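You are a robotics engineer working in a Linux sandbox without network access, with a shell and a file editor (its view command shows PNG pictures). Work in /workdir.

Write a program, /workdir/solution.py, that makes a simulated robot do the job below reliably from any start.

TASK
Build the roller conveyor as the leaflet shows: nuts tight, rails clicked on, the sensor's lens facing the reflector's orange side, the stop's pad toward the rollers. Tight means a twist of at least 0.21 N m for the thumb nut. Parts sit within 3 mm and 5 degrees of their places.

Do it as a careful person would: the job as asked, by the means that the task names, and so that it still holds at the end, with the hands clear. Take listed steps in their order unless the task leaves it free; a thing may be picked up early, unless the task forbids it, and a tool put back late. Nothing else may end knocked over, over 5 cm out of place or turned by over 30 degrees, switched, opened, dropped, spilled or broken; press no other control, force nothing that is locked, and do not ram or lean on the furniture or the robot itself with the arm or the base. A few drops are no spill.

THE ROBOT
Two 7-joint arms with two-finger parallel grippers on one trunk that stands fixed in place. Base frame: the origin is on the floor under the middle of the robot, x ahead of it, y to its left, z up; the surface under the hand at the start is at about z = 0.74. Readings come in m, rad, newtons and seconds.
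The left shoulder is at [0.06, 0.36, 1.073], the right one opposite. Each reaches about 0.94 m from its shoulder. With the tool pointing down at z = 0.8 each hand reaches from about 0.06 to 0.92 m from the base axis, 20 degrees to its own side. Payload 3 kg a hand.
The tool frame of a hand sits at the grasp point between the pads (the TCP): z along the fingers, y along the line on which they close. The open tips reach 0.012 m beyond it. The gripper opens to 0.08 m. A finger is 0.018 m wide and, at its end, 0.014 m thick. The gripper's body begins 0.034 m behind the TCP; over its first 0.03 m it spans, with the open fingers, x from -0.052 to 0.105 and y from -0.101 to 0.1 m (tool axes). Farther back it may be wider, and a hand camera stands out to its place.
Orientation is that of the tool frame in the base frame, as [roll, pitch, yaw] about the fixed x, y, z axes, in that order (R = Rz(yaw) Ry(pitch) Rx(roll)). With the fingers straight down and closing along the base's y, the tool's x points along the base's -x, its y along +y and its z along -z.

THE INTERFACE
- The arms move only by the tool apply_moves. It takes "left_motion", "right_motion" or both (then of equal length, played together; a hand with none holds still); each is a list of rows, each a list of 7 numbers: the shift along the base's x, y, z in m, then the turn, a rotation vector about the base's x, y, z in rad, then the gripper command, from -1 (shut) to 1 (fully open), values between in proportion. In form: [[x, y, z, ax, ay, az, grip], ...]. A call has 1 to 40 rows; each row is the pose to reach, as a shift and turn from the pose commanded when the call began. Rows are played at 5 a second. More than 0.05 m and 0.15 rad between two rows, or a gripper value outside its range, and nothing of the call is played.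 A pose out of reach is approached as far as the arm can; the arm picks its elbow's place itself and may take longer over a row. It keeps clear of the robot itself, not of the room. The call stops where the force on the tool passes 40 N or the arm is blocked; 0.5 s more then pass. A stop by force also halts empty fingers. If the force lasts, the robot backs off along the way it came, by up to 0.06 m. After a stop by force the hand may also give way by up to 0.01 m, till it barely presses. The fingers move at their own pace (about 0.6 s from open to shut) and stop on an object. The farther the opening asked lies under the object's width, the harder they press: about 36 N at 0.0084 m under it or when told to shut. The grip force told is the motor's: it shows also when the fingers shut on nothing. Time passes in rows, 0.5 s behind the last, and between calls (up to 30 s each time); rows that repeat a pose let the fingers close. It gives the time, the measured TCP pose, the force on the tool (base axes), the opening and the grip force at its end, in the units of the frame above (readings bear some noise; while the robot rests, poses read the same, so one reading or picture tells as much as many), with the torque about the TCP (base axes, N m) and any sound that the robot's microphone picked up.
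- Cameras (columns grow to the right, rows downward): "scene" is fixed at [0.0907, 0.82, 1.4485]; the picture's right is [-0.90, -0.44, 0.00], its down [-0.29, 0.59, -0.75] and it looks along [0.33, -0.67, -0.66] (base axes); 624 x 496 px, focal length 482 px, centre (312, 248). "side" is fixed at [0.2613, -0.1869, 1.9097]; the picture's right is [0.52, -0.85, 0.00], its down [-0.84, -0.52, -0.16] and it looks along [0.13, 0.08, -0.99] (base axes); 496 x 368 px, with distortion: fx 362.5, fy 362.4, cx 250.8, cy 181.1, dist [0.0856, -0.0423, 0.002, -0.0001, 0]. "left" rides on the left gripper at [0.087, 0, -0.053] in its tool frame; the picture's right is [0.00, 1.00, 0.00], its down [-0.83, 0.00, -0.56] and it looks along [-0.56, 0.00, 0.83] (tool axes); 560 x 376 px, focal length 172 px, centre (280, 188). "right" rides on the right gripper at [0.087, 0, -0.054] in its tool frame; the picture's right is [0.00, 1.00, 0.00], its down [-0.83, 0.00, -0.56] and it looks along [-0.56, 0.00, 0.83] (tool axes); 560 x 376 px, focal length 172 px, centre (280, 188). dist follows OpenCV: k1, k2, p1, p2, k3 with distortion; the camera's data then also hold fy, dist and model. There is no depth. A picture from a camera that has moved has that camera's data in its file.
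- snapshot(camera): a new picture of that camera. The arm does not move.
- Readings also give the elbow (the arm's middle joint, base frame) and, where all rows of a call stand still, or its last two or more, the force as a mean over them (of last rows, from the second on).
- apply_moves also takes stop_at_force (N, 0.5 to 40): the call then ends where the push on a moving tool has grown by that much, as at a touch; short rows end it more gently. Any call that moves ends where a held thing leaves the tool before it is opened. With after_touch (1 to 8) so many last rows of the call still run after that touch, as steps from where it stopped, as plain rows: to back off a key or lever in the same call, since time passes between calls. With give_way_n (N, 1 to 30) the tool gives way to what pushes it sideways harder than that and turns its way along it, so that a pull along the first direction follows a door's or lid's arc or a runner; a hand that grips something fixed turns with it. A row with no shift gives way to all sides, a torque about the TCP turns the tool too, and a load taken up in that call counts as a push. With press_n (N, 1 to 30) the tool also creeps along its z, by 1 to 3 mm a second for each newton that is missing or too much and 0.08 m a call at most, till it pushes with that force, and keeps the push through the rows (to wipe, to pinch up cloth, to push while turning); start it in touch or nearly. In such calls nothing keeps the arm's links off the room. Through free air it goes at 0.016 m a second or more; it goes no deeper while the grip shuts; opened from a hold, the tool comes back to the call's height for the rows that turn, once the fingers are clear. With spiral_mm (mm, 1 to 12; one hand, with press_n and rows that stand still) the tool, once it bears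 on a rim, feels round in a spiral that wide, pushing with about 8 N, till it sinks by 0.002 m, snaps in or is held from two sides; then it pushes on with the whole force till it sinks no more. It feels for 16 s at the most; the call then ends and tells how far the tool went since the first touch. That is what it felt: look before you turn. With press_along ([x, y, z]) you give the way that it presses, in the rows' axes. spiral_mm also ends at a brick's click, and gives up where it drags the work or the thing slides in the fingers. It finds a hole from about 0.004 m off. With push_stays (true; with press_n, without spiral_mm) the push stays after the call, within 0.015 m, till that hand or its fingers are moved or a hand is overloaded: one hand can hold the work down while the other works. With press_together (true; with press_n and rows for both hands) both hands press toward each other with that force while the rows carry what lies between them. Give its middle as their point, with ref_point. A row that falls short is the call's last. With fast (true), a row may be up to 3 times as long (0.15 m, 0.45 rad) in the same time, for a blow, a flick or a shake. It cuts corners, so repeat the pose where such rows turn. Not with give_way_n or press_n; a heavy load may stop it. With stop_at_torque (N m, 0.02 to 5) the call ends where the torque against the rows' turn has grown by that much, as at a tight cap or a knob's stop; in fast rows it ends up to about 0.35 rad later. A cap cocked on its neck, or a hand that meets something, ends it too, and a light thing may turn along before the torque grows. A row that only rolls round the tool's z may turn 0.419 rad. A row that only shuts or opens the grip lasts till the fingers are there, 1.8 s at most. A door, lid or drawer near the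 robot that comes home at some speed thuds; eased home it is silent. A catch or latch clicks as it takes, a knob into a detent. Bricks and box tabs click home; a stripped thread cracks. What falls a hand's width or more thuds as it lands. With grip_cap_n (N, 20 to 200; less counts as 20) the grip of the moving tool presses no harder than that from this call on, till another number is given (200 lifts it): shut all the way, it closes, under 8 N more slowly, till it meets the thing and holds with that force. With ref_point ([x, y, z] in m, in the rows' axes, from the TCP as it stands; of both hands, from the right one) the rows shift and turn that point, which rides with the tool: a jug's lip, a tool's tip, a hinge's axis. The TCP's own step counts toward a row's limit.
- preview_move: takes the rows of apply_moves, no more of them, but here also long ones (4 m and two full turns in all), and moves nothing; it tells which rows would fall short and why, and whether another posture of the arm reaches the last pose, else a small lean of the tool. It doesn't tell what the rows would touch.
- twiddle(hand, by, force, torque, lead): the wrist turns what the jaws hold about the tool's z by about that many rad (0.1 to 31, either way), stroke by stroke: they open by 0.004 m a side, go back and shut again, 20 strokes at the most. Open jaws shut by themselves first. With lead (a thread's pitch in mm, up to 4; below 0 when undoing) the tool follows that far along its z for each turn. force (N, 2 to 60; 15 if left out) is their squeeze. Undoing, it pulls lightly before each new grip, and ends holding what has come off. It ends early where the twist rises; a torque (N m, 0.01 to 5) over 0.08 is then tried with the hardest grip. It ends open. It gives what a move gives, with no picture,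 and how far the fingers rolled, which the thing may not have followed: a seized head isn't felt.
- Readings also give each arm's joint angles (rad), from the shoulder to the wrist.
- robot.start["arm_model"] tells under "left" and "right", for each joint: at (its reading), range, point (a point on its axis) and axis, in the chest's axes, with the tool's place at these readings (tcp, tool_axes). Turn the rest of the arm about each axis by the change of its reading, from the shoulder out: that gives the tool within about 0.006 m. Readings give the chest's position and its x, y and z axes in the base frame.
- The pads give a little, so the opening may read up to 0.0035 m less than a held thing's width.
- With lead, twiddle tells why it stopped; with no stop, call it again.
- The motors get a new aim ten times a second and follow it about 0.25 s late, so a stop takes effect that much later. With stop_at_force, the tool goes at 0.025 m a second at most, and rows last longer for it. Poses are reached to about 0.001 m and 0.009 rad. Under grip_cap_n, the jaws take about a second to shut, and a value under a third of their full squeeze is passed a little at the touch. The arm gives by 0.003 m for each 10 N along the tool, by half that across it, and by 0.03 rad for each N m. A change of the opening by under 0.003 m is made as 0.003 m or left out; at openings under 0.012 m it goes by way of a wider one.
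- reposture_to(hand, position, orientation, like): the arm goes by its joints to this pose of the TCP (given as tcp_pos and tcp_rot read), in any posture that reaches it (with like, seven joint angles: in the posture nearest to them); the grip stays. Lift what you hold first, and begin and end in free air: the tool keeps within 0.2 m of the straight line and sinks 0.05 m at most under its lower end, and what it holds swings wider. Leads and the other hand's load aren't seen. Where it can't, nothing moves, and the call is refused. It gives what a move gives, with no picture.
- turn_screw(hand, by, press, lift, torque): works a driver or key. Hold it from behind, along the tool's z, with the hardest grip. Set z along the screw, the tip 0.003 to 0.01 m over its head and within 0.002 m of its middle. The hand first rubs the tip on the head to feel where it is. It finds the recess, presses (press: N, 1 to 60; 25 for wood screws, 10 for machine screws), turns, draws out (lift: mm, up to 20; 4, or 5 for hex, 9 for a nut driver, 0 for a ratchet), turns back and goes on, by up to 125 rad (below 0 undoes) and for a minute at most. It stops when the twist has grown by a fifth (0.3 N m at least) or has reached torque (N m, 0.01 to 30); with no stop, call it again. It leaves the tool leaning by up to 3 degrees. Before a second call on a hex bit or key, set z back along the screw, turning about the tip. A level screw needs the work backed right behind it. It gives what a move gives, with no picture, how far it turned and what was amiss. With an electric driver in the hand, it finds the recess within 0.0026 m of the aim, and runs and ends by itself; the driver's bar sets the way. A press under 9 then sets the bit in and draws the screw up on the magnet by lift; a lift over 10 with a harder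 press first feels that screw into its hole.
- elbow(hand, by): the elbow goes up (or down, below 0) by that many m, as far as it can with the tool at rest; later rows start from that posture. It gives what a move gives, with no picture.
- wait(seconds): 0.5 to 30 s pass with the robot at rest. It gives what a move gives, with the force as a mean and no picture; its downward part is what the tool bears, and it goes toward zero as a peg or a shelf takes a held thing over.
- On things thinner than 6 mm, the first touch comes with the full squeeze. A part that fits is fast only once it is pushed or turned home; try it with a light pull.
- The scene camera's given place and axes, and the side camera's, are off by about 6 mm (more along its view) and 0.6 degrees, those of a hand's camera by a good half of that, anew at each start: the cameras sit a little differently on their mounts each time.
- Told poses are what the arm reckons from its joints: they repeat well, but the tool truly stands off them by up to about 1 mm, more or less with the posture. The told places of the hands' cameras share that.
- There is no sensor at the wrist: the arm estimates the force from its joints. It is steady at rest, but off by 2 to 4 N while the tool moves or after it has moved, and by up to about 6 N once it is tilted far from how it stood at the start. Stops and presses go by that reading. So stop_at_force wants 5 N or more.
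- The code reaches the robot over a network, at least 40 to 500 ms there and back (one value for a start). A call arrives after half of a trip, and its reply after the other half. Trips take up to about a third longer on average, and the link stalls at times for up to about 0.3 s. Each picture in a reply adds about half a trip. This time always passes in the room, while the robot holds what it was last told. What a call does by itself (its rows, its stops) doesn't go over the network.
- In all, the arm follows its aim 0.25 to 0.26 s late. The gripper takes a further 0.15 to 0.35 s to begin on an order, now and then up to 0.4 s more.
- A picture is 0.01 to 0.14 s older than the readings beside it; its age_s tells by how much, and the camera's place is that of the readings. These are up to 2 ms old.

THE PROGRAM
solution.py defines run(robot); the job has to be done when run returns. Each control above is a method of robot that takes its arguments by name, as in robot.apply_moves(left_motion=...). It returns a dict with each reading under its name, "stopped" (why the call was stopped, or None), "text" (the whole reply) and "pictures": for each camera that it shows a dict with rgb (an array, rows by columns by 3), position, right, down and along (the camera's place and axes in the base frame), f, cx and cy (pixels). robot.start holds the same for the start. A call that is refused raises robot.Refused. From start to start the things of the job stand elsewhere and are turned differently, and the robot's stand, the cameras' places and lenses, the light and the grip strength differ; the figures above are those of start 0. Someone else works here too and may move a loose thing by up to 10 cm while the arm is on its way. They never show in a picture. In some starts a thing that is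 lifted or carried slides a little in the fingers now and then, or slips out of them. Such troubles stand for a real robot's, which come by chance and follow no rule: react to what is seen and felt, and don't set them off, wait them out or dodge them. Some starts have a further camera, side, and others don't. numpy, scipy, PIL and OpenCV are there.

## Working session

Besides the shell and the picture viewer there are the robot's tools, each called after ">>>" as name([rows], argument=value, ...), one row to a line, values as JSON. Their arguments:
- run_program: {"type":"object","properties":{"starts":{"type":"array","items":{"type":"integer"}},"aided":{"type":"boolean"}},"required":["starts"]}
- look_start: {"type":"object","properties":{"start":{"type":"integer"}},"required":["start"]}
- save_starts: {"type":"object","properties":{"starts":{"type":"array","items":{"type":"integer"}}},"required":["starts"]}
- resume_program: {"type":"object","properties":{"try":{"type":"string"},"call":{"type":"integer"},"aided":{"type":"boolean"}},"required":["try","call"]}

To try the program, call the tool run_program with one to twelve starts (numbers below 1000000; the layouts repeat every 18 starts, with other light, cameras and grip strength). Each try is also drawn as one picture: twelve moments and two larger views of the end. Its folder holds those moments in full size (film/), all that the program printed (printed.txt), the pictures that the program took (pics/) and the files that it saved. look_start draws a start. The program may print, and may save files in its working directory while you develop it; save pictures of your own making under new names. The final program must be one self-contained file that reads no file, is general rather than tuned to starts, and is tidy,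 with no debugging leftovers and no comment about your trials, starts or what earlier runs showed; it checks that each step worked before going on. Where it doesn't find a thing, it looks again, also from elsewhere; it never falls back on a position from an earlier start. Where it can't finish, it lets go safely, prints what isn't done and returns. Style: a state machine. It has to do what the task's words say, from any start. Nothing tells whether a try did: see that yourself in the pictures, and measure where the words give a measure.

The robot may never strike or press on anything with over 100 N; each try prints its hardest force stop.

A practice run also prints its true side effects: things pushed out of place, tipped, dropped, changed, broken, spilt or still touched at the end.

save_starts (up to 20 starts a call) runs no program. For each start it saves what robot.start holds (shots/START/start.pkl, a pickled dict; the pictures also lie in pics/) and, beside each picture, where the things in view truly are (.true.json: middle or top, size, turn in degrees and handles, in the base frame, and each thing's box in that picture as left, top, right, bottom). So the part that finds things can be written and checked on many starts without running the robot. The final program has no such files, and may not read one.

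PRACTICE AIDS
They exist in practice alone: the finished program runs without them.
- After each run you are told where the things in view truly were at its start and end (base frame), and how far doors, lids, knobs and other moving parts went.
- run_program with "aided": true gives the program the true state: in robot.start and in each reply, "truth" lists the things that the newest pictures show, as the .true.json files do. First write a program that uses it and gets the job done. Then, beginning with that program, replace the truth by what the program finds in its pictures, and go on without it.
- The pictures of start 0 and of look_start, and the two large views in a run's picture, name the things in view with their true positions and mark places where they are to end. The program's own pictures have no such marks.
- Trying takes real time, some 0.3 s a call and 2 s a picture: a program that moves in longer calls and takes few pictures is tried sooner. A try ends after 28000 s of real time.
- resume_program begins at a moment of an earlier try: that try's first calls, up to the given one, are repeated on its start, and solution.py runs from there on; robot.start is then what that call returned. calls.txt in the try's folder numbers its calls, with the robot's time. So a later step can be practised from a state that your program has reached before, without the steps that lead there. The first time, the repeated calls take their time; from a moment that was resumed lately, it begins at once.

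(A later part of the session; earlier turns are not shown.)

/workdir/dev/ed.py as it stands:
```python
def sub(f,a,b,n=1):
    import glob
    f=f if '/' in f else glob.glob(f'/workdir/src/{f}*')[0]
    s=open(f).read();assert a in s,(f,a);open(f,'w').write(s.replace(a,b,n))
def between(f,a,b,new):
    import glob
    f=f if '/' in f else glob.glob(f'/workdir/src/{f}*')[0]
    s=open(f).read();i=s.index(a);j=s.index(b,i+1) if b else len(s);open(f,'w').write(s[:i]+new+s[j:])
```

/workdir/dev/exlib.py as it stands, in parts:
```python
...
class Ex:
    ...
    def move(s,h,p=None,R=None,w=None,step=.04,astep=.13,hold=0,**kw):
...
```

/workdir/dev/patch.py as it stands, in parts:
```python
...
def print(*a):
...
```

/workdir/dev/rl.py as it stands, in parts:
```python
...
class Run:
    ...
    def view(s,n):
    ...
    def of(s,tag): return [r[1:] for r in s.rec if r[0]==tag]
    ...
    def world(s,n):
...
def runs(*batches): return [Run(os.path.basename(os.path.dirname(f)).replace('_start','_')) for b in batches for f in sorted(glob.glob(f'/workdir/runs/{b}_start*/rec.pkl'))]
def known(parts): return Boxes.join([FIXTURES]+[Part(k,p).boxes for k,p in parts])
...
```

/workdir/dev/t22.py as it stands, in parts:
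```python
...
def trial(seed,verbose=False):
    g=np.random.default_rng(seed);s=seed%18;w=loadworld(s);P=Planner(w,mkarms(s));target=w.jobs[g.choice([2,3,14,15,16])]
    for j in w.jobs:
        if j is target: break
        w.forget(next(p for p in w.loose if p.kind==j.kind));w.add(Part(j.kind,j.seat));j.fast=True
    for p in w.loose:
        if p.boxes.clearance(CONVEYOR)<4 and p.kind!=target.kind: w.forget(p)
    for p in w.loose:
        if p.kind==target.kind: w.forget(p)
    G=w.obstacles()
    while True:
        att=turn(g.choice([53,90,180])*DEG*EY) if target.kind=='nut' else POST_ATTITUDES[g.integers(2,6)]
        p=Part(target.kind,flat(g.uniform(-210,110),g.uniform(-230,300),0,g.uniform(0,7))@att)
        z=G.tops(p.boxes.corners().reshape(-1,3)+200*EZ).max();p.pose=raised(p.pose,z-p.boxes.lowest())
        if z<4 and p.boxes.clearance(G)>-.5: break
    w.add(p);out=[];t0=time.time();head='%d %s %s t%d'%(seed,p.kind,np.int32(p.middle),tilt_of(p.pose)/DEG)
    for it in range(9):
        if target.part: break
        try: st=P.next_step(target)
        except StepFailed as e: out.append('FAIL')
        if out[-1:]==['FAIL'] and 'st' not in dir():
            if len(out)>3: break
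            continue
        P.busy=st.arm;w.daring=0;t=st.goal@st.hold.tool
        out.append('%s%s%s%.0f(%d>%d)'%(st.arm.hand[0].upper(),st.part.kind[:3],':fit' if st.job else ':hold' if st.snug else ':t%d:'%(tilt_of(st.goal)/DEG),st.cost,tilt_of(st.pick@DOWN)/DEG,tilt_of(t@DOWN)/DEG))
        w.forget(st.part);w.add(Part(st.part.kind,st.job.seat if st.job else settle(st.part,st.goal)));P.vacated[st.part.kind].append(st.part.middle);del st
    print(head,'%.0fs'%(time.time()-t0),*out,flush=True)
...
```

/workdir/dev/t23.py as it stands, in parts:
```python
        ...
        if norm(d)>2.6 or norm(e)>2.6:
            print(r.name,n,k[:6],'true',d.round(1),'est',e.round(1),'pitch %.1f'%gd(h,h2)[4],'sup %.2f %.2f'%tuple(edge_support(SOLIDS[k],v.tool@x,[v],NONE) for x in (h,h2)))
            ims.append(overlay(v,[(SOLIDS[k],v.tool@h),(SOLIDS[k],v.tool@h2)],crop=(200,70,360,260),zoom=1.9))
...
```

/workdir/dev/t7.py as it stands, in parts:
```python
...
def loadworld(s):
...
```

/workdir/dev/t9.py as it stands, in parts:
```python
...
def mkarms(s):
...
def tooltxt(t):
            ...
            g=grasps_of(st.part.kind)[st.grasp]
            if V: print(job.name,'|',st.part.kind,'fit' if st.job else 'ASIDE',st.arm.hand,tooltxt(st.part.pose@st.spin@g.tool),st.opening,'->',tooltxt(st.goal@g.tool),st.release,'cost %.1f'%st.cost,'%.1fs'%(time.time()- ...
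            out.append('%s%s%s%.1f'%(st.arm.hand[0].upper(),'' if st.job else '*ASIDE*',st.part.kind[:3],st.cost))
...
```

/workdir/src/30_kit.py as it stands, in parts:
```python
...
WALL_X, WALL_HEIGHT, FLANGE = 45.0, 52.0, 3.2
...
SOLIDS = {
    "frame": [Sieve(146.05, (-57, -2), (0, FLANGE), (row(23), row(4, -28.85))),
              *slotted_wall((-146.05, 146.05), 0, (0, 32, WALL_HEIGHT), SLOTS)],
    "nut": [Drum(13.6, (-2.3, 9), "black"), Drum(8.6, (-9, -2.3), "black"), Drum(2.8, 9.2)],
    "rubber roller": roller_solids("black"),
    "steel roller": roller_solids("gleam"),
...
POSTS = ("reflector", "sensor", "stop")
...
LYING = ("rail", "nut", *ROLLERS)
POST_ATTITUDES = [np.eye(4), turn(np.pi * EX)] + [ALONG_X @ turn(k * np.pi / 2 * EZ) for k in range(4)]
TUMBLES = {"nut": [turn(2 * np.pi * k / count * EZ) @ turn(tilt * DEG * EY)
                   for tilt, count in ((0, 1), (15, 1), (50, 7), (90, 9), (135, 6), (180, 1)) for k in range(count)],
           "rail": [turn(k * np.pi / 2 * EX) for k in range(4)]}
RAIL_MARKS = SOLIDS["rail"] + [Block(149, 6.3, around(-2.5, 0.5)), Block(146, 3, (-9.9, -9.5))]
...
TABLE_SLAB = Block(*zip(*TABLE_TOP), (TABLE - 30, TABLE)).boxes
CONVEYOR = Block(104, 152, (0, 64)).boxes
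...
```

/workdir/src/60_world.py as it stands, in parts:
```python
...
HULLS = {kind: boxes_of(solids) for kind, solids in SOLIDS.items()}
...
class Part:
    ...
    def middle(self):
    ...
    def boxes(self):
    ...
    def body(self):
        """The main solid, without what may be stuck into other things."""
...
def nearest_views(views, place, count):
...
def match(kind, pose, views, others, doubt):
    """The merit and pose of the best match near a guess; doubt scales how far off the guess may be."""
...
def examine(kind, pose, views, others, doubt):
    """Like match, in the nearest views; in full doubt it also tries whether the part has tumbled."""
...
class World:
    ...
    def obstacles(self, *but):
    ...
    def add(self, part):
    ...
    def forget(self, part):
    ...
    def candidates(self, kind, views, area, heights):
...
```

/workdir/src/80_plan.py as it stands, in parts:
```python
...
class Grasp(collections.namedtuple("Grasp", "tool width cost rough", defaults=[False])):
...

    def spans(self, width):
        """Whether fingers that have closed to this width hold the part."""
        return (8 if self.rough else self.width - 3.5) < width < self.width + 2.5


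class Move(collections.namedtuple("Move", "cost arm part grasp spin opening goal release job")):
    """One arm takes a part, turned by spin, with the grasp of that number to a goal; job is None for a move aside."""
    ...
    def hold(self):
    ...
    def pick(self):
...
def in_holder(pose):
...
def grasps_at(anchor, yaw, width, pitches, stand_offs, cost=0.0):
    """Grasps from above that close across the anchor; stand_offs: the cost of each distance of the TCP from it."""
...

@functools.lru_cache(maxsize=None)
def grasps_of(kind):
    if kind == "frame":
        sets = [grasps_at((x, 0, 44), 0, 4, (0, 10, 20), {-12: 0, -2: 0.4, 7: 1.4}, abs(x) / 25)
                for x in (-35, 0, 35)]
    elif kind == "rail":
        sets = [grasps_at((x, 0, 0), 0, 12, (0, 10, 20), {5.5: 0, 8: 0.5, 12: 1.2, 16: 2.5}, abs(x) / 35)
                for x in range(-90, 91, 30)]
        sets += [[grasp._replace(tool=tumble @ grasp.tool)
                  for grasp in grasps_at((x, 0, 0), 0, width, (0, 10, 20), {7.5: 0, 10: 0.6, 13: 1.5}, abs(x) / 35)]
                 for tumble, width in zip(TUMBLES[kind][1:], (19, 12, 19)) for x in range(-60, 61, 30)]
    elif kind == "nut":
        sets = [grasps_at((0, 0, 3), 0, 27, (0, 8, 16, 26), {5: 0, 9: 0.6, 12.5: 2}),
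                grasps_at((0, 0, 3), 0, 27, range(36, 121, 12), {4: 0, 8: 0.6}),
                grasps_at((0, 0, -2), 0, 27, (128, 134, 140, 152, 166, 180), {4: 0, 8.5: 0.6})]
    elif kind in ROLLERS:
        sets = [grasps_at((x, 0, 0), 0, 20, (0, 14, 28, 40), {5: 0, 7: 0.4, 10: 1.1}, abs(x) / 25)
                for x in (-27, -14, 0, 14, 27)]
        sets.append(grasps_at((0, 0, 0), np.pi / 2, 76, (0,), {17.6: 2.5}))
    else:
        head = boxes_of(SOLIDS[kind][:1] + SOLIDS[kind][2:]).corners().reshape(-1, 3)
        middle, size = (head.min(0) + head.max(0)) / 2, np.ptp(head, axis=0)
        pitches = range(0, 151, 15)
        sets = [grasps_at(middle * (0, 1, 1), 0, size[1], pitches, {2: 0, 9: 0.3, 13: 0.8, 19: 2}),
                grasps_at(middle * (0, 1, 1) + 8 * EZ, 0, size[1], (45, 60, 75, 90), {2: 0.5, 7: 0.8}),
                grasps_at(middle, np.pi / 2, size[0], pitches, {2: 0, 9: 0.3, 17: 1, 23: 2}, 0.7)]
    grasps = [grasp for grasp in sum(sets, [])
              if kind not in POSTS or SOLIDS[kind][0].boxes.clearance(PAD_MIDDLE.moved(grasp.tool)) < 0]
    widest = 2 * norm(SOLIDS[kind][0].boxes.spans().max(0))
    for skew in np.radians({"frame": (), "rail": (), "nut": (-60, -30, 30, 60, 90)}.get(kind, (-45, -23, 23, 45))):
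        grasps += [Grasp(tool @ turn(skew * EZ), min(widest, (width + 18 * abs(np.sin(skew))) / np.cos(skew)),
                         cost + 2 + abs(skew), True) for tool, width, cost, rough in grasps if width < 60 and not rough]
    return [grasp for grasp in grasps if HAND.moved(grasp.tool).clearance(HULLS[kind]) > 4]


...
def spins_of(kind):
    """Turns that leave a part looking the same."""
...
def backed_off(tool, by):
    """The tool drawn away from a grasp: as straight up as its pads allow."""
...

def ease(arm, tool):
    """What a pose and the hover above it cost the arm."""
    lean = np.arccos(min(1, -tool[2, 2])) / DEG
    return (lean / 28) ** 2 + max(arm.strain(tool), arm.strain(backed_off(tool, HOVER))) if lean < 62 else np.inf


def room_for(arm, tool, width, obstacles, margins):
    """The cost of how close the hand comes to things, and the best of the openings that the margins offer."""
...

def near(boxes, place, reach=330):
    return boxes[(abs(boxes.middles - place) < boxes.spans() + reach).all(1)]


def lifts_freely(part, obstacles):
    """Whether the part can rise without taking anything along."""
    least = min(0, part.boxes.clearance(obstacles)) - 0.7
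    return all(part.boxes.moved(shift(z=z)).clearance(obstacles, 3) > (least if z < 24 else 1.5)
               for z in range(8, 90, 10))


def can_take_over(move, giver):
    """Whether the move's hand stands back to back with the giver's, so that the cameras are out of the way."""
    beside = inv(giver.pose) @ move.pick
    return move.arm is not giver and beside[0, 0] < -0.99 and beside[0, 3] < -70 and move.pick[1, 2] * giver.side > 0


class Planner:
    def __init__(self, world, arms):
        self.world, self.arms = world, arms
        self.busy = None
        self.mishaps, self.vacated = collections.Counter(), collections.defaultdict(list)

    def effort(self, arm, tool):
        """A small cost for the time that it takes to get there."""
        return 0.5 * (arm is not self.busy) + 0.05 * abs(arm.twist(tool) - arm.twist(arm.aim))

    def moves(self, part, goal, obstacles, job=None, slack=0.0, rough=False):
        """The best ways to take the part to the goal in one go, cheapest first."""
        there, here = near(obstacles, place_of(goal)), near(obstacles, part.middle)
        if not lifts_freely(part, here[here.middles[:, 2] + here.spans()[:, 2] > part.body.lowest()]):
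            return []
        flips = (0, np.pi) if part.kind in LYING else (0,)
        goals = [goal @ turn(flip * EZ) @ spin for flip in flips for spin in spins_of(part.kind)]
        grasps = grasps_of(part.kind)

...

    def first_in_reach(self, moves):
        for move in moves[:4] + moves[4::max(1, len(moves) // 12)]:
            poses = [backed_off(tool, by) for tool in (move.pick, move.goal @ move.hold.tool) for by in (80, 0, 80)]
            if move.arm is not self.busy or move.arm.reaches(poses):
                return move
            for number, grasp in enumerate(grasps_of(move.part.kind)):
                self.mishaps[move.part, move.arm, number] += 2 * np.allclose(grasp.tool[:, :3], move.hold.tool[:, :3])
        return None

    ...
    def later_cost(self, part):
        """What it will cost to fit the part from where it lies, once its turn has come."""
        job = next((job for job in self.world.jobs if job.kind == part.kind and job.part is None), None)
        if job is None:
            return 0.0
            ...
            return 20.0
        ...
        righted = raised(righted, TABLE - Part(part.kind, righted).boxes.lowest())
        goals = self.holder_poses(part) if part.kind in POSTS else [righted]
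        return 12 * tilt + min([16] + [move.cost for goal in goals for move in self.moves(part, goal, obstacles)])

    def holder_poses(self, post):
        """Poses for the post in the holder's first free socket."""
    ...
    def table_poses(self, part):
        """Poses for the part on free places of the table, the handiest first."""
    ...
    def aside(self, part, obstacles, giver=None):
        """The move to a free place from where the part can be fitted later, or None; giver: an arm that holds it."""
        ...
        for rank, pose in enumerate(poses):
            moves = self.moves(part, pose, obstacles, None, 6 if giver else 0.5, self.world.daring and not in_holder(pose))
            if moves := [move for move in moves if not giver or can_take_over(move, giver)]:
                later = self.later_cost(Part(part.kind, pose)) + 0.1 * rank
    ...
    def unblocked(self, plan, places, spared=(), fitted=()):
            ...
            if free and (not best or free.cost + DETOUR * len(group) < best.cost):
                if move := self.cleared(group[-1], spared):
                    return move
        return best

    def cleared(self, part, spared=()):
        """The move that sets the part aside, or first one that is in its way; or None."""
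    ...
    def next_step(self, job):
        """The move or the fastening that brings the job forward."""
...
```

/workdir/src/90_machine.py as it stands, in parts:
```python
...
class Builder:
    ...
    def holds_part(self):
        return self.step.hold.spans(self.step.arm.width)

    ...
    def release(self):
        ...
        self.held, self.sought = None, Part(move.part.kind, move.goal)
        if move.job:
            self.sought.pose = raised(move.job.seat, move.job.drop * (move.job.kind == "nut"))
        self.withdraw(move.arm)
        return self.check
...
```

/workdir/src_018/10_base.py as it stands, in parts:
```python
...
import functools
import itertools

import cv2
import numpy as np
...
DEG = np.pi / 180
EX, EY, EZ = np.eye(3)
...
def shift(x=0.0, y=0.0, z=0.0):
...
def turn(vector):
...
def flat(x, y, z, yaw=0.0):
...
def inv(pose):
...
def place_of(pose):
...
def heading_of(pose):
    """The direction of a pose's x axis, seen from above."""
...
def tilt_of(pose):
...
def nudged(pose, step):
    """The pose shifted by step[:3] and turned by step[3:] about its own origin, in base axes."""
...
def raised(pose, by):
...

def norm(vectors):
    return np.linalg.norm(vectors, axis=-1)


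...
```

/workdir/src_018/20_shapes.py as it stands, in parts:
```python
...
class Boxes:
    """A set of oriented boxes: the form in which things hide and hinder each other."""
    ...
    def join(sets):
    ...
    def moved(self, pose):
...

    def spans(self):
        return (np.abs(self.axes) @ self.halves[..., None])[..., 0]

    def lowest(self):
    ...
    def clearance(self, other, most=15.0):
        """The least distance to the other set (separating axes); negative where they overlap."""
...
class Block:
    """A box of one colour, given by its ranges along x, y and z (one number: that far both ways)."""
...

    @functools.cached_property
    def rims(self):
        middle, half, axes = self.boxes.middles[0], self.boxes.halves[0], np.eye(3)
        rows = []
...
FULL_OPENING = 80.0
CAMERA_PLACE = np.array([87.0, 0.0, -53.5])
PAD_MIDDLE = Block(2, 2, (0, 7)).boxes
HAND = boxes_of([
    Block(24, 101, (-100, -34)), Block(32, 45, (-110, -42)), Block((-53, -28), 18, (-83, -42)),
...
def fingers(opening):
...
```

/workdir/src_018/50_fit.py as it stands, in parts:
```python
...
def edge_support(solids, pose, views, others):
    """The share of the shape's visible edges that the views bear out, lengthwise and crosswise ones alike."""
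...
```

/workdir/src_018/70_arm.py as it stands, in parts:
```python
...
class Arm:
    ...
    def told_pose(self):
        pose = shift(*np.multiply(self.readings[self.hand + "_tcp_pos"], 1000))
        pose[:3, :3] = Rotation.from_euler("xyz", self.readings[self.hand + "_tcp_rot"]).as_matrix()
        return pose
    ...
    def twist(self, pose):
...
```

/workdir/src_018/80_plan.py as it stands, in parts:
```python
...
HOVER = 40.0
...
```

```bash
cd /workdir/dev && python3 - <<'E'
from ed import *
sub('90','''        if move.job:
            self.sought.pose''','''        if move.job:
            move.job.fast = False
            self.sought.pose''')
E
cat > t27.py <<'E'
from rl import *
def roll(p): return np.arctan2(p[2,1]*np.sign(p[0,0]),p[2,2])/DEG
r=Run('018_1')
for ns,area,heights,parts in r.of('find'):
    if ns[0]<430 or len(ns)==7 and r.view(ns[0]).hand=='left': continue
    V=[r.view(n) for n in ns];w=r.world(ns[0]);w.parts=[Part(*p) for p in parts if not(p[0]=='nut' and abs(p[1][0,3])<60)]
    t=time.time();C=w.candidates('rail',V,area,heights)
    print(ns[:3],len(ns),'%.0fs'%(time.time()-t))
    for m,q in C[:2]:
        vs=nearest_views(V,place_of(q),5)
        print('   %.2f'%m,q[:3,3],'h %.1f roll %.1f'%(heading_of(q)/DEG,roll(q)),['%.2f'%edge_support(RAIL_MARKS,q@turn(a*EX),vs,w.known()) for a in(0,np.pi)],'upr %.2f'%match('rail',q@turn(-roll(q)*DEG*EX),vs,w.known(),1)[0])
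for r in runs('018','017'):
  for st,k,p,ns,doubt,q,m,parts in r.of('sight'):
    if k=='rail' and m>.3 and not(r.name=='018_1' and ns[0]>430):
        vs=[r.view(n) for n in ns];o=known(parts);m2,q=examine(k,q,vs,o,1.0)
        print(r.name,st,'%.2f %.2f roll %d'%(m,m2,roll(q)),'%.2f %.2f'%tuple(edge_support(RAIL_MARKS,q@turn(a*EX),vs,o) for a in(0,np.pi)),'side %.2f'%match(k,q@TUMBLES[k][1],vs,o,1)[0],end=' | ')
E
python3 t27.py
```

```text
[435, 437, 439] 3 3s
   0.67 [   4.52 -309.44   19.07] h 34.8 roll 90.0 ['0.49', '0.21'] upr 0.46
   0.67 [   4.48 -309.4    19.12] h 34.8 roll 90.4 ['0.49', '0.21'] upr 0.46
[441, 443, 445] 7 5s
   0.60 [   4.21 -310.24   19.42] h 35.0 roll 89.3 ['0.48', '0.24'] upr 0.43
   0.60 [   4.19 -310.24   19.41] h 35.0 roll 89.1 ['0.48', '0.23'] upr 0.43
[465, 467, 469] 3 4s
   0.69 [   6.26 -312.2    19.03] h 35.1 roll 92.9 ['0.61', '0.33'] upr 0.49
   0.69 [   6.24 -312.21   19.04] h 35.1 roll 92.9 ['0.61', '0.33'] upr 0.49
[471, 473, 475] 7 6s
   0.65 [   6.17 -313.     19.28] h 35.1 roll 89.9 ['0.50', '0.29'] upr 0.39
   0.63 [   5.96 -312.81   19.4 ] h 35.0 roll 92.0 ['0.51', '0.28'] upr 0.39
[471, 473, 475] 14 6s
   0.65 [   6.17 -313.     19.28] h 35.1 roll 89.9 ['0.50', '0.29'] upr 0.39
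   0.63 [   5.96 -312.81   19.4 ] h 35.0 roll 92.0 ['0.51', '0.28'] upr 0.39
[500, 502, 504] 14 5s
   0.60 [   6.5  -312.74   19.45] h 35.1 roll 89.3 ['0.49', '0.23'] upr 0.44
   0.60 [   6.48 -312.77   19.44] h 35.1 roll 89.0 ['0.49', '0.23'] upr 0.44
[544, 546, 548] 3 3s
   0.69 [   8.14 -315.18   19.04] h 34.4 roll 92.3 ['0.59', '0.36'] upr 0.49
   0.69 [   8.13 -315.19   19.06] h 34.4 roll 92.3 ['0.59', '0.36'] upr 0.49
[550, 552, 554] 7 4s
   0.68 [   7.69 -316.08   19.44] h 34.5 roll 90.0 ['0.58', '0.30'] upr 0.44
   0.67 [   7.69 -316.05   19.43] h 34.5 roll 90.2 ['0.57', '0.30'] upr 0.44
[550, 552, 554] 14 4s
   0.68 [   7.69 -316.08   19.44] h 34.5 roll 90.0 ['0.58', '0.30'] upr 0.44
   0.67 [   7.69 -316.05   19.43] h 34.5 roll 90.2 ['0.57', '0.30'] upr 0.44
[579, 581, 583] 14 6s
   0.66 [   7.55 -316.21   19.34] h 34.5 roll 90.9 ['0.54', '0.30'] upr 0.52
   0.66 [   7.53 -316.24   19.32] h 34.5 roll 90.9 ['0.54', '0.30'] upr 0.51
018_0 approach 0.56 0.57 roll 1 0.53 0.30 side 0.22 | 018_0 check 0.61 0.67 roll 0 0.67 0.31 side 0.17 | 018_0 approach 0.57 0.58 roll 1 0.56 0.33 side 0.21 | 018_0 check 0.57 0.64 roll 0 0.64 0.49 side 0.13 | 018_1 search 0.66 0.69 roll -1 0.43 0.24 side 0.28 | 018_1 approach 0.63 0.65 roll 1 0.65 0.34 side 0.23 | 018_1 check 0.71 0.74 roll 0 0.78 0.36 side 0.17 | 018_1 approach 0.67 0.68 roll 1 0.69 0.38 side 0.22 | 018_7 approach 0.57 0.58 roll -1 0.58 0.46 side 0.20 | 018_7 check 0.62 0.65 roll 0 0.66 0.51 side 0.16 | 018_7 approach 0.53 0.55 roll 0 0.54 0.45 side 0.19 | 018_7 check 0.65 0.69 roll 0 0.70 0.54 side 0.17 | 017_0 approach 0.58 0.59 roll 1 0.53 0.43 side 0.23 | 017_0 check 0.62 0.67 roll 0 0.67 0.30 side 0.15 | 017_0 approach 0.59 0.60 roll 0 0.56 0.34 side 0.22 | 017_0 check 0.56 0.62 roll 0 0.63 0.33 side 0.14 | 017_12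 search 0.61 0.70 roll 3 0.51 0.28 side 0.28 | 
```

```bash
cd /workdir/dev && cat > t28.py <<'E'
# Monte Carlo on the planner: one random drop of a given kind in a half-built world.  usage: t28.py kind seed0 seed1 [-v]
from t9 import *
def stable(kind,pose,ground):
    # crude: supported under both sides of its middle
    P=Part(kind,pose)
    for ax in (EX,EY,-EX,-EY):
        q=nudged(shift(*P.middle),np.r_[0,0,-.4,.05*ax])@shift(*-P.middle)@pose
        if Part(kind,q).boxes.clearance(ground)>0: return False
    return True
def drop(kind,w,a,b,rng,inside):
    ground=Boxes.join([w.known(),TABLE_SLAB])
    for _ in range(3000):
        xy=a+(b-a)*rng.uniform(.0,1)+rng.normal(0,25,3)
        if inside: xy=np.r_[rng.uniform(-40,40),rng.uniform(-140,140),0]
        att={'rail':TUMBLES['rail'][1:],'nut':[turn(t*DEG*EY) for t in(0,180,53,90)],'frame':[np.eye(4)]}.get(kind,POST_ATTITUDES[2:] if kind in POSTS else [np.eye(4)])
        pose=flat(*xy[:2],0,rng.uniform(0,6.3))@att[rng.integers(len(att))]
        pose=raised(pose,(4 if inside else 70)-Part(kind,pose).boxes.lowest())
        if Part(kind,pose).boxes.clearance(ground)<0: continue
        while (c:=Part(kind,pose).boxes.clearance(ground))>.15: pose=raised(pose,-c)
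        if stable(kind,pose,ground): return Part(kind,pose)
V='-v' in sys.argv;K=sys.argv[1]
for seed in range(int(sys.argv[2]),int(sys.argv[3])):
    rng=np.random.default_rng(seed);s=seed%18;w=loadworld(s);w.doubts=[];arms=mkarms(s);P=Planner(w,arms);t0=time.time()
    J=[j for j in w.jobs if K.rstrip('!') in j.kind or K=='post' and j.kind in POSTS];job=J[rng.integers(len(J))]
    for j in w.jobs[:w.jobs.index(job)]:
        p=min((p for p in w.loose if p.kind==j.kind),key=lambda p:norm(p.middle));w.forget(p);w.add(Part(j.kind,j.seat));j.fast=True
    for p in w.loose:
        if p.boxes.clearance(CONVEYOR)<4: w.forget(p);w.add(Part(p.kind,P.table_poses(p)[0]))
    p=next(p for p in w.loose if p.kind==job.kind);w.forget(p);d=drop(job.kind,w,p.middle,place_of(job.seat),rng,'!' in K);w.add(d)
    out=[job.name,np.int32(d.middle),'h%d t%d:'%(heading_of(d.pose)/DEG,tilt_of(d.pose)/DEG)];fails=0
    for it in range(16):
        job2=next((j for j in w.jobs if not j.done),None)
        if job2 is None or w.jobs.index(job2)>w.jobs.index(job) and d not in w.parts: break
        if job2.part: job2.fast=True;continue
        try: st=P.next_step(job2)
        except StepFailed as e:
            out.append('F');fails+=1
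            if fails>3: out.append('DEAD');break
            continue
        while st:
            P.busy=st.arm;w.daring=0
            if V: print(job2.name,'|',st.part.kind,'fit' if st.job else 'ASIDE',st.arm.hand,tooltxt(st.pick),st.opening,'->',tooltxt(st.goal@st.hold.tool),'cost %.1f'%st.cost)
            out.append('%s%s%s%.0f'%(st.arm.hand[0].upper(),'' if st.job else '^' if st.aloft else '*',st.part.kind[:3],st.cost))
            w.forget(st.part);P.vacated[st.part.kind]+=[st.part.middle]*(st.job is None);a=st.arm;a.told_aim=a.bench@raised(st.goal@st.hold.tool,30)
            if not st.aloft: w.add(Part(st.part.kind,st.job.seat if st.job else st.goal));break
            a.readings[a.hand+'_tcp_pos']=place_of(a.told_aim)/1000;a.readings[a.hand+'_tcp_rot']=Rotation.from_matrix(a.told_aim[:3,:3]).as_euler('xyz')
            st=P.aside(Part('rail',raised(st.goal,30)),w.obstacles(),a)
            if not st: out.append('NOTAKE')
    else: out.append('LOOP')
    print(seed,'%.0fs'%(time.time()-t0),*out,flush=True)
E
(timeout 280 python3 t28.py rail 0 12 > /tmp/a.txt 2>&1 &  timeout 280 python3 t28.py 'roller!' 0 12 > /tmp/b.txt 2>&1; wait); cat /tmp/a.txt /tmp/b.txt
```

```text
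0 31s near rail [   6 -307   21] h-30 t180: R*rai1 R*rai0 R*rai0 R*rai0 R*rai0 R*rai0 R*rai1 L*rai1 L*rai0 L*rai0 L*rai0 L*rai0 L*rai0 L*rai0 L*rai0 L*rai0 LOOP
1 3s far rail [ 48 -54  61] h152 t180: R*rai1 Rrai1
2 13s near rail [ -51 -233   18] h-10 t90: R^rai4 NOTAKE F F F F DEAD
3 9s near rail [  -9 -338   18] h156 t90: R^rai3 NOTAKE F F F F DEAD
4 12s near rail [ -46 -138   58] h-34 t90: R^rai4 NOTAKE F F F F DEAD
5 29s near rail [-41 -84  73] h-178 t180: L*rai1 L*rai0 L*rai0 L*rai0 L*rai0 L*rai0 L*rai0 L*rai0 L*rai0 L*rai0 L*rai0 L*rai0 L*rai0 L*rai0 L*rai2 R*rai3 LOOP
6 9s far rail [  53 -104   58] h-53 t90: L^rai4 R*rai6 Rrai0
7 10s near rail [ -60 -323   18] h0 t90: R^rai3 NOTAKE F F F F DEAD
8 15s near rail [ -49 -342   21] h141 t180: R*rai1 R*rai0 R*rai0 R*rai0 R^rai3 NOTAKE F F F F DEAD
9 10s far rail [ -19 -293   18] h-29 t90: R^rai3 NOTAKE Rrai0
10 5s near rail [-43 -83  58] h123 t90: L^rai3 R*rai6 Rrai1
11 9s far rail [ -21 -275   21] h-70 t180: R^rai3 NOTAKE Rrai1
0 56s steel roller in slot 3 [  28 -130   10] h-96 t0: Rste2 F F F L*rub2 Lrub1 F DEAD
1 39s steel roller in slot 7 [-13  80  10] h109 t0: L*ste1 Lste5 Lste1
```

```bash
cd /workdir/dev && python3 - <<'E'
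from ed import *
between('80','def lifts_freely','def can_take_over','''def lifts_freely(part, obstacles):
    """Whether the part can rise without taking anything along; it may slide up a wall, but not up a post."""
    tops = obstacles.middles[:, 2] + obstacles.spans()[:, 2]
    beside, tall = obstacles[tops > part.body.lowest()], obstacles[tops > WALL_HEIGHT + 2]
    least = min(0, part.boxes.clearance(beside)) - 0.7
    rising = [part.boxes.moved(shift(z=z)) for z in range(8, 90, 10)]
    return Boxes.join(rising).clearance(beside, 3) > least and Boxes.join(rising[2:]).clearance(tall, 3) > 1.5


''')
between('80','def can_take_over','class Planner','''def suits_hand_over(move, giver):
    """At a hand-over each hand comes from its own side, and they stand back to back, the cameras out of the way."""
    if giver is None:
        return not move.aloft or (move.goal @ move.hold.tool)[1, 2] * move.arm.side < -0.7
    beside = inv(giver.pose) @ move.pick
    return move.arm is not giver and move.pick[1, 2] * move.arm.side < 0 and beside[0, 0] < -0.99 and beside[0, 3] < -70


''')
sub('80','if not giver or can_take_over(move, giver)]','if suits_hand_over(move, giver)]')
sub('80','''        goals = self.holder_poses(part) if part.kind in POSTS else [righted]
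''','''        goals = self.holder_poses(part) if part.kind in POSTS else [righted] * (part.kind == "nut")
''')
sub('80','{5: 0, 7: 0.4, 10: 1.1}, abs(x) / 25)','{5: 0, 7: 0.4, 10: 1.1, 12.5: 2.5}, abs(x) / 25)')
E
(timeout 500 python3 t28.py rail 0 18 > /tmp/a.txt 2>&1 &  timeout 500 python3 t28.py 'roller!' 0 14 > /tmp/b.txt 2>&1; wait); cat /tmp/a.txt /tmp/b.txt
```

```text
0 8s near rail [   6 -307   21] h-30 t180: R^rai3 NOTAKE F F F F DEAD
1 8s far rail [ 48 -54  61] h152 t180: L^rai3 NOTAKE Rrai1
2 8s near rail [ -51 -233   18] h-10 t90: R^rai4 L*rai6 Lrai0
3 5s near rail [  -9 -338   18] h156 t90: R^rai3 L*rai6 Lrai0
4 10s near rail [ -46 -138   58] h-34 t90: L^rai4 R*rai7 Lrai1
5 8s near rail [-41 -84  73] h-178 t180: L^rai3 NOTAKE F F F F DEAD
6 8s far rail [  53 -104   58] h-53 t90: L^rai4 R*rai6 Rrai0
7 5s near rail [ -60 -323   18] h0 t90: R^rai3 L*rai6 Lrai0
8 8s near rail [ -49 -342   21] h141 t180: R^rai3 NOTAKE F F F F DEAD
9 5s far rail [ -19 -293   18] h-29 t90: Rrai1 R^rai3 L*rai6
10 5s near rail [-43 -83  58] h123 t90: L^rai3 R*rai6 Rrai1
11 8s far rail [ -21 -275   21] h-70 t180: R^rai3 NOTAKE Rrai1
12 6s near rail [ -65 -318   69] h48 t90: R^rai4 L*rai6 Lrai0
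13 4s near rail [  45 -459   -6] h-173 t90: R^rai4 L*rai6 Lrai0
14 6s far rail [ 160 -128   -6] h82 t90: Rrai1 F F F F DEAD
15 5s near rail [  30 -295   18] h-32 t90: R^rai3 L*rai6 Lrai0
16 7s near rail [ -36 -264   72] h7 t180: R^rai3 NOTAKE F F F F DEAD
17 4s near rail [  22 -450   -6] h139 t90: R^rai4 L*rai6 Lrai0
0 82s steel roller in slot 3 [  28 -130   10] h-96 t0: L*rub1 L*ste6 Lrub0 Lste1
1 48s steel roller in slot 7 [-13  80  10] h109 t0: L*ste1 Lste5 Lste1
```

```bash
cd /workdir/dev && sed -i 's/\.spans()/.spans/g' ../src/*.py *.py && python3 - <<'E'
from ed import *
sub('20','''    def spans(self):
''','''    @functools.cached_property
    def spans(self):
''')
sub('80','def spans(self, width)','def fills(self, width)')
sub('90','hold.spans(','hold.fills(',2)
between('80','''        sets = [grasps_at((x, 0, 0), 0, 12,''','''    elif kind == "nut":''','''        sets = [[grasp._replace(tool=tumble @ grasp.tool) for grasp in
                 grasps_at((x, 0, 0), 0, width, (0, 10, 20), {5.5: 0, 8: 0.5, 12: 1.2, 16: 2.5}, abs(x) / 35)]
                for tumble, width in zip(TUMBLES[kind], (12, 19, 12, 19)) for x in range(-90, 91, 30)]
''')
sub('80','''    grasps = [grasp for grasp in sum(sets, [])
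              if kind not in POSTS or SOLIDS[kind][0].boxes.clearance(PAD_MIDDLE.moved(grasp.tool)) < 0]
''','''    pad = Block(2, 2, (0, 7 if kind in POSTS else 9.5)).boxes
    grasps = [grasp for grasp in sum(sets, []) if HULLS[kind].clearance(pad.moved(grasp.tool)) < 0
              and (kind not in POSTS or SOLIDS[kind][0].boxes.clearance(pad.moved(grasp.tool)) < 0)]
''')
sub('20','PAD_MIDDLE = Block(2, 2, (0, 7)).boxes\n','')
between('80','    def moves(self','    def first_in_reach','''    @functools.lru_cache(maxsize=4)
    def picks(self, part, obstacles, rough):
        """The ways to take the part, easiest first: (cost, arm, grasp, spin, a function that tells the room for it)."""
        def room(arm, tool, width):
            return functools.cache(lambda: room_for(arm, tool, width, here, {14: 0, 9: 0.4, 5: 1.3}))

        here, picks = near(obstacles, part.middle), []
        arms = [arm for arm in self.arms if norm((arm.shoulder - part.middle)[:2]) < 930 and lifts_freely(part, here)]
        for arm, (number, grasp) in itertools.product(arms, enumerate(grasps_of(part.kind))):
            cost = grasp.cost + self.mishaps[part.kind, number] + self.mishaps[part, arm, number]
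            for spin in spins_of(part.kind)[::3 if grasp.rough else 1] if rough or not grasp.rough else ():
                tool = part.pose @ spin @ grasp.tool
                picks.append((cost + ease(arm, tool), arm, number, spin, room(arm, tool, grasp.width)))
        return sorted(picks, key=lambda pick: pick[0])

    def moves(self, part, goal, obstacles, job=None, slack=0.0, rough=False):
        """The best ways to take the part to the goal in one go, cheapest first."""
        there, grasps = near(obstacles, place_of(goal)), grasps_of(part.kind)
        flips = (0, np.pi) if part.kind in LYING else (0,)
        goals = [goal @ turn(flip * EZ) @ spin for flip in flips for spin in spins_of(part.kind)]

        @functools.cache
        def placings(arm, number):
            found = []
            for cost, k in sorted((ease(arm, pose @ grasps[number].tool), k) for k, pose in enumerate(goals)):
                if cost < min([total + 0.2 for total, _, _ in found], default=np.inf):
                    tight, release = room_for(arm, goals[k] @ grasps[number].tool, grasps[number].width, there,
                                              {12: 0, 8: 0.05, 4: 0.1})
                    found += [(cost + tight, goals[k], release)] * bool(release)
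            if not found:
                hopeless.add((arm, number))
            return found

        moves, hopeless, bound = [], set(), 20.0
        for cost, arm, number, spin, room in self.picks(part, obstacles, rough):
            if cost > bound:
                break
            tight, opening = (np.inf, None) if (arm, number) in hopeless else room()
            for more, pose, release in placings(arm, number) if cost + tight < bound else ():
                pick, put = part.pose @ spin @ grasps[number].tool, pose @ grasps[number].tool
                more += tight + self.effort(arm, pick) + 0.05 * abs(arm.twist(pick) - arm.twist(put))
                moves.append(Move(cost + more, arm, part, number, spin, opening, pose, release, job))
                bound = min(bound, cost + more + slack)
        return sorted(moves, key=lambda move: move.cost)

''')
sub('80','''            moves = self.moves(part, pose, obstacles, None, 6 if giver else 0.5, self.world.daring and not in_holder(pose))
''','''            moves = self.moves(part, pose, obstacles, slack=6 if giver or pose[2, 3] == ALOFT else 0.5,
                               rough=self.world.daring > 0 and not in_holder(pose))
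''')
sub('80','''        return not move.aloft or (move.goal @ move.hold.tool)[1, 2] * move.arm.side < -0.7
''','''        tool = move.hold.tool
        return not move.aloft or (move.goal @ tool)[1, 2] * move.arm.side < -0.7 and inv(tool)[0, 3] < -25
''')
for f in('20','80'): sub(f,'functools.lru_cache(maxsize=None)','functools.cache',9)
sub('10','''def norm(vectors):
    return np.linalg.norm(vectors, axis=-1)
''','''def norm(vectors):
    return np.sqrt(np.square(vectors).sum(-1))
''')
E
(timeout 500 python3 t28.py rail 0 18 > /tmp/a.txt 2>&1 &  timeout 400 python3 -m cProfile -o /tmp/p.prof t28.py 'roller!' 0 3 > /tmp/b.txt 2>&1; wait); cat /tmp/a.txt /tmp/b.txt; python3 -c "
import pstats;pstats.Stats('/tmp/p.prof').sort_stats('cumtime').print_stats(22)" | grep src | cut -c1-130
```

```text
0 15s near rail [   6 -307   21] h-30 t180: R^rai4 L*rai6 L^rai5 R*rai5 Rrai0
1 10s far rail [ 48 -54  61] h152 t180: L^rai4 R*rai6 Rrai1
2 9s near rail [ -51 -233   18] h-10 t90: R^rai4 L*rai5 Lrai0
3 5s near rail [  -9 -338   18] h156 t90: R^rai4 L*rai5 Lrai0
4 10s near rail [ -46 -138   58] h-34 t90: R^rai4 L*rai5 Lrai0
5 21s near rail [-41 -84  73] h-178 t180: L^rai4 R*rai6 R^rai5 L*rai5 Lrai0
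6 10s far rail [  53 -104   58] h-53 t90: R^rai5 L*rai4 Lrai0
7 10s near rail [ -60 -323   18] h0 t90: R^rai4 L*rai5 Lrai0
8 15s near rail [ -49 -342   21] h141 t180: R^rai4 L*rai6 L^rai5 R*rai5 Rrai1
9 9s far rail [ -19 -293   18] h-29 t90: Rrai1 R^rai5 L*rai5
10 9s near rail [-43 -83  58] h123 t90: L^rai5 R*rai5 Rrai1
11 12s far rail [ -21 -275   21] h-70 t180: R^rai4 L*rai6 Rrai1
12 9s near rail [ -65 -318   69] h48 t90: R^rai4 L*rai5 Lrai0
13 5s near rail [  45 -459   -6] h-173 t90: R^rai5 L*rai5 Lrai0
14 1s far rail [ 160 -128   -6] h82 t90: Rrai1 F F F F DEAD
15 7s near rail [  30 -295   18] h-32 t90: R^rai4 L*rai5 Lrai0
16 23s near rail [ -36 -264   72] h7 t180: R^rai4 L*rai6 L^rai5 R*rai5 Rrai0
17 5s near rail [  22 -450   -6] h139 t90: R^rai5 L*rai5 Lrai0
0 34s steel roller in slot 3 [  28 -130   10] h-96 t0: L*rub1 L*ste6 Lrub0 Lste1
1 22s steel roller in slot 7 [-13  80  10] h109 t0: L*ste1 Lste5 Lste1Traceback (most recent call last):
  File "<string>", line 2, in <module>
    import pstats;pstats.Stats('/tmp/p.prof').sort_stats('cumtime').print_stats(22)
                  ~~~~~~~~~~~~^^^^^^^^^^^^^^^
    self.init(arg)
    ~~~~~~~~~^^^^^
    self.load_stats(arg)
    ~~~~~~~~~~~~~~~^^^^^
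    with open(arg, 'rb') as f:
         ~~~~^^^^^^^^^^^
FileNotFoundError: [Errno 2] No such file or directory: '/tmp/p.prof'
```

```bash
cd /workdir/dev && cat > prof.py <<'E'
import sys,signal,cProfile,pstats,runpy,traceback
def h(*a): raise KeyboardInterrupt
signal.signal(signal.SIGALRM,h);signal.alarm(int(sys.argv[1]));sys.argv=sys.argv[2:]
p=cProfile.Profile();p.enable()
try: runpy.run_path(sys.argv[0],run_name='__main__')
except KeyboardInterrupt: print([f.name for f in traceback.extract_tb(sys.exc_info()[2])][4:])
p.disable();S=pstats.Stats(p).stats
for k,v in sorted(S.items(),key=lambda kv:-kv[1][3])[:34]:
    if 'workdir' in k[0] or k[0].startswith('t'): print(k[2],v[1],'%.1f/%.1f'%(v[2],v[3]),end='; ')
E
python3 prof.py 60 t28.py 'roller!' 2 3 -v
```

```text
['<module>', 'next_step', '<genexpr>', 'steps_with', 'cleared', 'unblocked', 'cleared', 'unblocked', '<lambda>', 'aside', 'moves', '<lambda>', 'room_for', 'clearance', 'cross', 'h']
<module> 1 0.0/60.0; next_step 1 0.0/59.1; <genexpr> 1 0.0/59.1; steps_with 3 0.0/59.1; moves 117 0.4/59.0; unblocked 6 0.0/58.9; cleared 5 0.0/58.9; <lambda> 15 0.0/58.9; aside 15 0.0/58.9; later_cost 30 0.0/38.1; room_for 44390 0.4/37.6; clearance 107276 9.2/31.6; <lambda> 29257 0.0/21.0; placings 1381 0.1/18.9; picks 47 0.7/18.0; ease 192546 0.5/16.2; strain 385092 0.9/13.3; span 385092 0.5/7.3; wrist 473872 2.8/6.1; join 192767 0.8/5.4; norm 1284753 2.0/5.2; unit 805054 1.8/4.9; shoulder 2028974 3.8/3.8; boxes 88780 0.2/3.6; twist 399700 0.7/3.6; 
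```

```bash
cd /workdir/dev && python3 - <<'E'
from ed import *
between('80','def ease(arm','def near(','''def leaning(tool):
    """The cost of how far the tool leans."""
    lean = math.degrees(math.acos(max(-1, min(1, -tool[2, 2]))))
    return (lean / 28) ** 2 if lean < 62 else np.inf


def room_for(arm, tool, width, obstacles, margins):
    """The cost of the arm's strain and of how near the hand comes to things, and the best opening among the margins."""
    poses, best = (tool, backed_off(tool, 20)), (np.inf, None)
    strain = max(arm.strain(tool), arm.strain(backed_off(tool, HOVER)))
    body = Boxes.join(map(arm.boxes, poses)).clearance(obstacles, 12) if np.isfinite(strain) else 0
    for margin, extra in margins.items() if body > 3 else ():
        opening, cost = int(min(FULL_OPENING, max(12, width + margin))), strain + extra + (12 - body) ** 2 / 35
        if cost < best[0] and (gap := Boxes.join(map(fingers(opening).moved, poses)).clearance(obstacles, 4)) > 0.5:
            best = min(best, (cost + (4 - gap) ** 2 / 5, opening))
    return best


''')
sub('10','import itertools\n','import itertools\nimport math\n')
sub('80','picks.append((cost + ease(arm, tool),','picks.append((cost + leaning(tool),')
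sub('80','sorted((ease(arm, pose @ grasps[number].tool), k)','sorted((leaning(pose @ grasps[number].tool), k)')
sub('80','''    pad = Block(2, 2, (0, 7 if kind in POSTS else 9.5)).boxes
    grasps = [grasp for grasp in sum(sets, []) if HULLS[kind].clearance(pad.moved(grasp.tool)) < 0
              and (kind not in POSTS or SOLIDS[kind][0].boxes.clearance(pad.moved(grasp.tool)) < 0)]
''','''    pad, handle = Block(2, 2, (0, 7 if kind in POSTS else 9.5)).boxes, HULLS[kind][:1 if kind in POSTS else None]
    grasps = [grasp for grasp in sum(sets, []) if handle.clearance(pad.moved(grasp.tool)) < 0]
''')
E
(timeout 400 python3 t28.py 'roller!' 0 10 > /tmp/a.txt 2>&1 &  timeout 400 python3 t28.py 'roller!' 10 20 > /tmp/b.txt 2>&1; wait); cat /tmp/a.txt /tmp/b.txt
```

```text
0 29s steel roller in slot 3 [  28 -130   10] h-96 t0: L*rub1 L*ste6 Lrub0 Lste1
1 18s steel roller in slot 7 [-13  80  10] h109 t0: L*ste1 Lste5 Lste1
10 112s steel roller in slot 3 [ 6 70 10] h-61 t0: L*rub4 L*rub1 L*ste2 L*ste2 L*ste2 L*ste0 L*ste6 Lrub0 Lrub1 Lste0 Lste1 Lste1 Lste1 Lste1
11 4s rubber roller in slot 2 [  3 134  10] h73 t0: Rrub5
12 11s steel roller in slot 6 [ -23 -102   10] h-84 t0: L*rub1 L*ste3 Lrub0 Lste0
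13 180s steel roller in slot 1 [ -5 -10  10] h109 t0: L*rub3 L*ste3 L*ste2 L*ste2 L*ste2 L*ste2 R*rub1 R*ste3 Rrub0 Lrub1 Lste0 Lste0 Lste0 Lste1 Lste1 Rste1 LOOP
14 1s rubber roller in slot 2 [ 3 73 10] h-101 t0: Lrub3
```

```bash
cd /workdir/dev && cat > dbg.py <<'E'
import t9,time,sys
P=t9.Planner;o=P.aside;T=time.time()
def a(s,part,ob,g=None):
    t=time.time();r=o(s,part,ob,g);print(part.kind[:3],part.middle.astype(int),len(ob.halves),'%.1fs'%(time.time()-t),r and round(r.cost,1),'d',s.world.daring,end=' | ',flush=True)
    if time.time()-T>100: sys.exit()
    return r
P.aside=a
exec(open('t28.py').read())
E
python3 dbg.py 'roller!' 2 3 -v | sed -E 's/ +/ /g'
```

```text
ste [ 0 130 10] 281 0.0s None d 0.0 | ste [ 0 130 10] 181 6.4s 3.3 d 0.0 | ste [ 0 130 10] 261 0.0s None d 0.0 | ste [ 0 130 10] 261 0.0s None d 0.0 | ste [ 0 130 10] 261 0.0s None d 0.0 | ste [ 0 130 10] 261 0.0s None d 0.0 | ste [ 0 130 10] 261 0.0s None d 0.0 | ste [ 0 130 10] 241 6.8s 4.1 d 0.0 | ste [ 0 87 35] 281 3.7s None d 0.0 | ste [ 0 130 10] 221 6.3s 3.3 d 0.0 | ste [ 0 52 35] 281 3.7s None d 0.0 | ste [ 0 130 10] 201 6.6s 3.3 d 0.0 | ste [ 0 17 35] 281 3.9s None d 0.0 | ste [ 0 130 10] 181 7.3s 3.3 d 0.0 | rub [ 0 -17 35] 281 3.8s 4.3 d 0.0 | steel roller in slot 3 | rubber roller ASIDE left [ 0 -22 47] yaw0 lean19 29 -> [ 0 260 10] yaw0 lean0 cost 4.3
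ste [ 0 130 10] 281 0.0s None d 0 | ste [ 0 130 10] 181 3.7s 2.7 d 0 | ste [ 0 130 10] 261 0.0s None d 0 | ste [ 0 130 10] 261 0.0s None d 0 | ste [ 0 130 10] 261 0.0s None d 0 | ste [ 0 130 10] 261 0.0s None d 0 | ste [ 0 130 10] 261 0.0s None d 0 | ste [ 0 130 10] 241 5.0s 3.6 d 0 | ste [ 0 87 35] 281 4.1s None d 0 | ste [ 0 130 10] 221 3.9s 2.7 d 0 | ste [ 0 52 35] 281 4.0s None d 0 | ste [ 0 130 10] 201 3.8s 2.7 d 0 | ste [ 0 17 35] 281 3.8s None d 0 | ste [ 0 130 10] 181 3.9s 2.7 d 0 | rub [ 0 260 -2] 281 0.3s 0.4 d 0 | rubber roller in slot 4 | rubber roller ASIDE left [ 0 260 2] yaw0 lean0 34 -> [ 0 260 2] yaw0 lean0 cost 0.4
ste [ 0 130 10] 281 0.0s None d 0 | ste [ 0 130 10] 181 3.9s 2.7 d 0 | ste [ 0 130 10] 261 0.0s None d 0 | ste [ 0 130 10] 261 0.0s None d 0 | ste [ 0 130 10] 261 0.0s None d 0 | ste [ 0 130 10] 261 0.0s None d 0 | ste [ 0 130 10] 261 0.0s None d 0 | ste [ 0 130 10] 241 4.8s 3.6 d 0 | ste [ 0 87 35] 281 4.1s None d 0 | ste [ 0 130 10] 221 3.9s 2.7 d 0 | ste [ 0 52 35] 281 3.9s None d 0 | 
```

```bash
cd /workdir/dev && python3 - <<'E'
from ed import *
sub('80','''                if move := self.cleared(group[-1], spared):
                    return move
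''','''                if (move := self.cleared(group[-1], spared)) or len(group) > 1:
                    return move or best
''')
E
cat all.sh; cat t7.py | head -20; (timeout 550 python3 t9.py 0 1 2 3 4 5 6 7 8 > /tmp/a.txt 2>&1 &  timeout 550 python3 t9.py 9 10 11 12 13 14 15 16 17 > /tmp/b.txt 2>&1; wait); cat /tmp/a.txt /tmp/b.txt | sed -E 's/\*ASIDE\*/*/g; s/ [LR][a-zS]+[012]\.[0-9]//g'
```

```text
f=$1; shift
python3 $f 0 1 2 3 4 5 6 7 8 >/tmp/o1 2>&1 & python3 $f 9 10 11 12 13 14 15 16 17 >/tmp/o2 2>&1; wait; cat /tmp/o1 /tmp/o2
from lib import *
def loadworld(s):
    P,l,c=pickle.load(open(f'/tmp/w{s}.pkl','rb'));w=World();w.parts=[Part(*p) for p in P];w.leaflet=Boxes(**l);w.clutter=Boxes(**c);return w
if __name__=='__main__':
 E=[]
 for s in map(int,sys.argv[1:]):
    V=survey(s);w=loadworld(s);k='steel roller';w.parts=[p for p in w.parts if p.kind in('rail','frame','rubber roller','nut')];O=w.known()
    G=guesses(k,V,AREA,O,(-1,9))
    for kk,c,yaw,tilt in true_parts(s):
        if kk!=k: continue
        T=flat(*c,(yaw+90)*DEG);W=nearest_views(V,c,5)
        q=fit(SOLIDS[k],T,W,O,(1,1,1,.01,1,1),(1,),T[:3,:3]);m0=merit_of(k,q,W,O)
        i=np.argmin([norm(g[:3,3]-c) for g in G]);r=G[i];GR=Boxes.join([O,TABLE_SLAB])
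        for dd in (1,.6): m,r=max((examine(k,p,V,O,dd) for p in settled(k,r,GR)),key=lambda a:a[0])
        E.append((m,norm(r[:3,3]-c)))
        d=lambda r:np.r_[apply(inv(T),r[:3,3]),np.arcsin(r[2,0])/DEG,wrap(yaw_of(r)-yaw_of(T),np.pi)/DEG].round(0).astype(int)
        if norm(r[:3,3]-c)>2.5 or m<.25: print(s,c.round(),'true %.2f'%m0,'seed',i,d(G[i]),'-> %.2f'%m,d(r))
 print(np.percentile(E,(10,50,90),axis=0).T)
0 41s L*ste1.0 R*ste1.0 R*ste0.5 Rsen9.3 L*sto8.3 Lsto9.0
1 40s R*rub2.1 L*rub1.1 L*ste0.5 R*ste0.8 L*ste3.6 R*ref0.6 L*sen0.1
2 49s L*ste1.0 L*ste2.6
3 29s R*rub1.0 L*ste0.9 L*ste0.8 Lnut3.1 Rste3.5
4 36s L*rub1.0 R*ste1.0 R*ste0.9 L*ste1.0 Rste3.1
5 39s R*rub0.9 L*ste1.5 L*ref0.3 Rste5.9 Rrai3.7
6 51s R*rub0.9 L*ste1.5 R*ste1.0 R*sen1.1 Lsen4.4
7 65s R*rub2.2 L*ste0.9 L*ste2.6 Lnut3.1 Rste4.1 Rste3.9
8 66s R*ste0.9 Lste3.4 Lste5.7
9 44s L*ste1.0 L*sen0.1 Rrub3.3 Rste3.0 Rste3.2 Lste4.2
10 46s R*rub1.1 L*ste1.1 L*ste0.4 L*sto0.3 Lste3.1 Rste3.2
11 33s R*rub2.4 R*rub0.5 L*ste1.6 Rste3.9
12 48s R*ste1.0 R*ste0.6 R*ste0.5 L*ref0.1 Lste3.4
13 37s L*ste1.5 R*ste1.8 L*sto0.1 Rrub3.7 Rste3.3 Rref6.9 Lsen4.6
14 34s L*sto0.7 R*ste1.0 R*ste0.5 R*ste0.5 Rrub4.3 Rste3.3 Rste3.3 Rrai3.6
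15 36s L*ste0.9 L*ste0.5 L*ref0.4 Rste3.3
16 78s L*rub2.0 L*ste0.9 R*ste1.0 R*ste1.7 Rste3.6
17 44s R*ste1.7 L*ste0.9 R*ste1.3 Rste4.4 Lsen4.4
```

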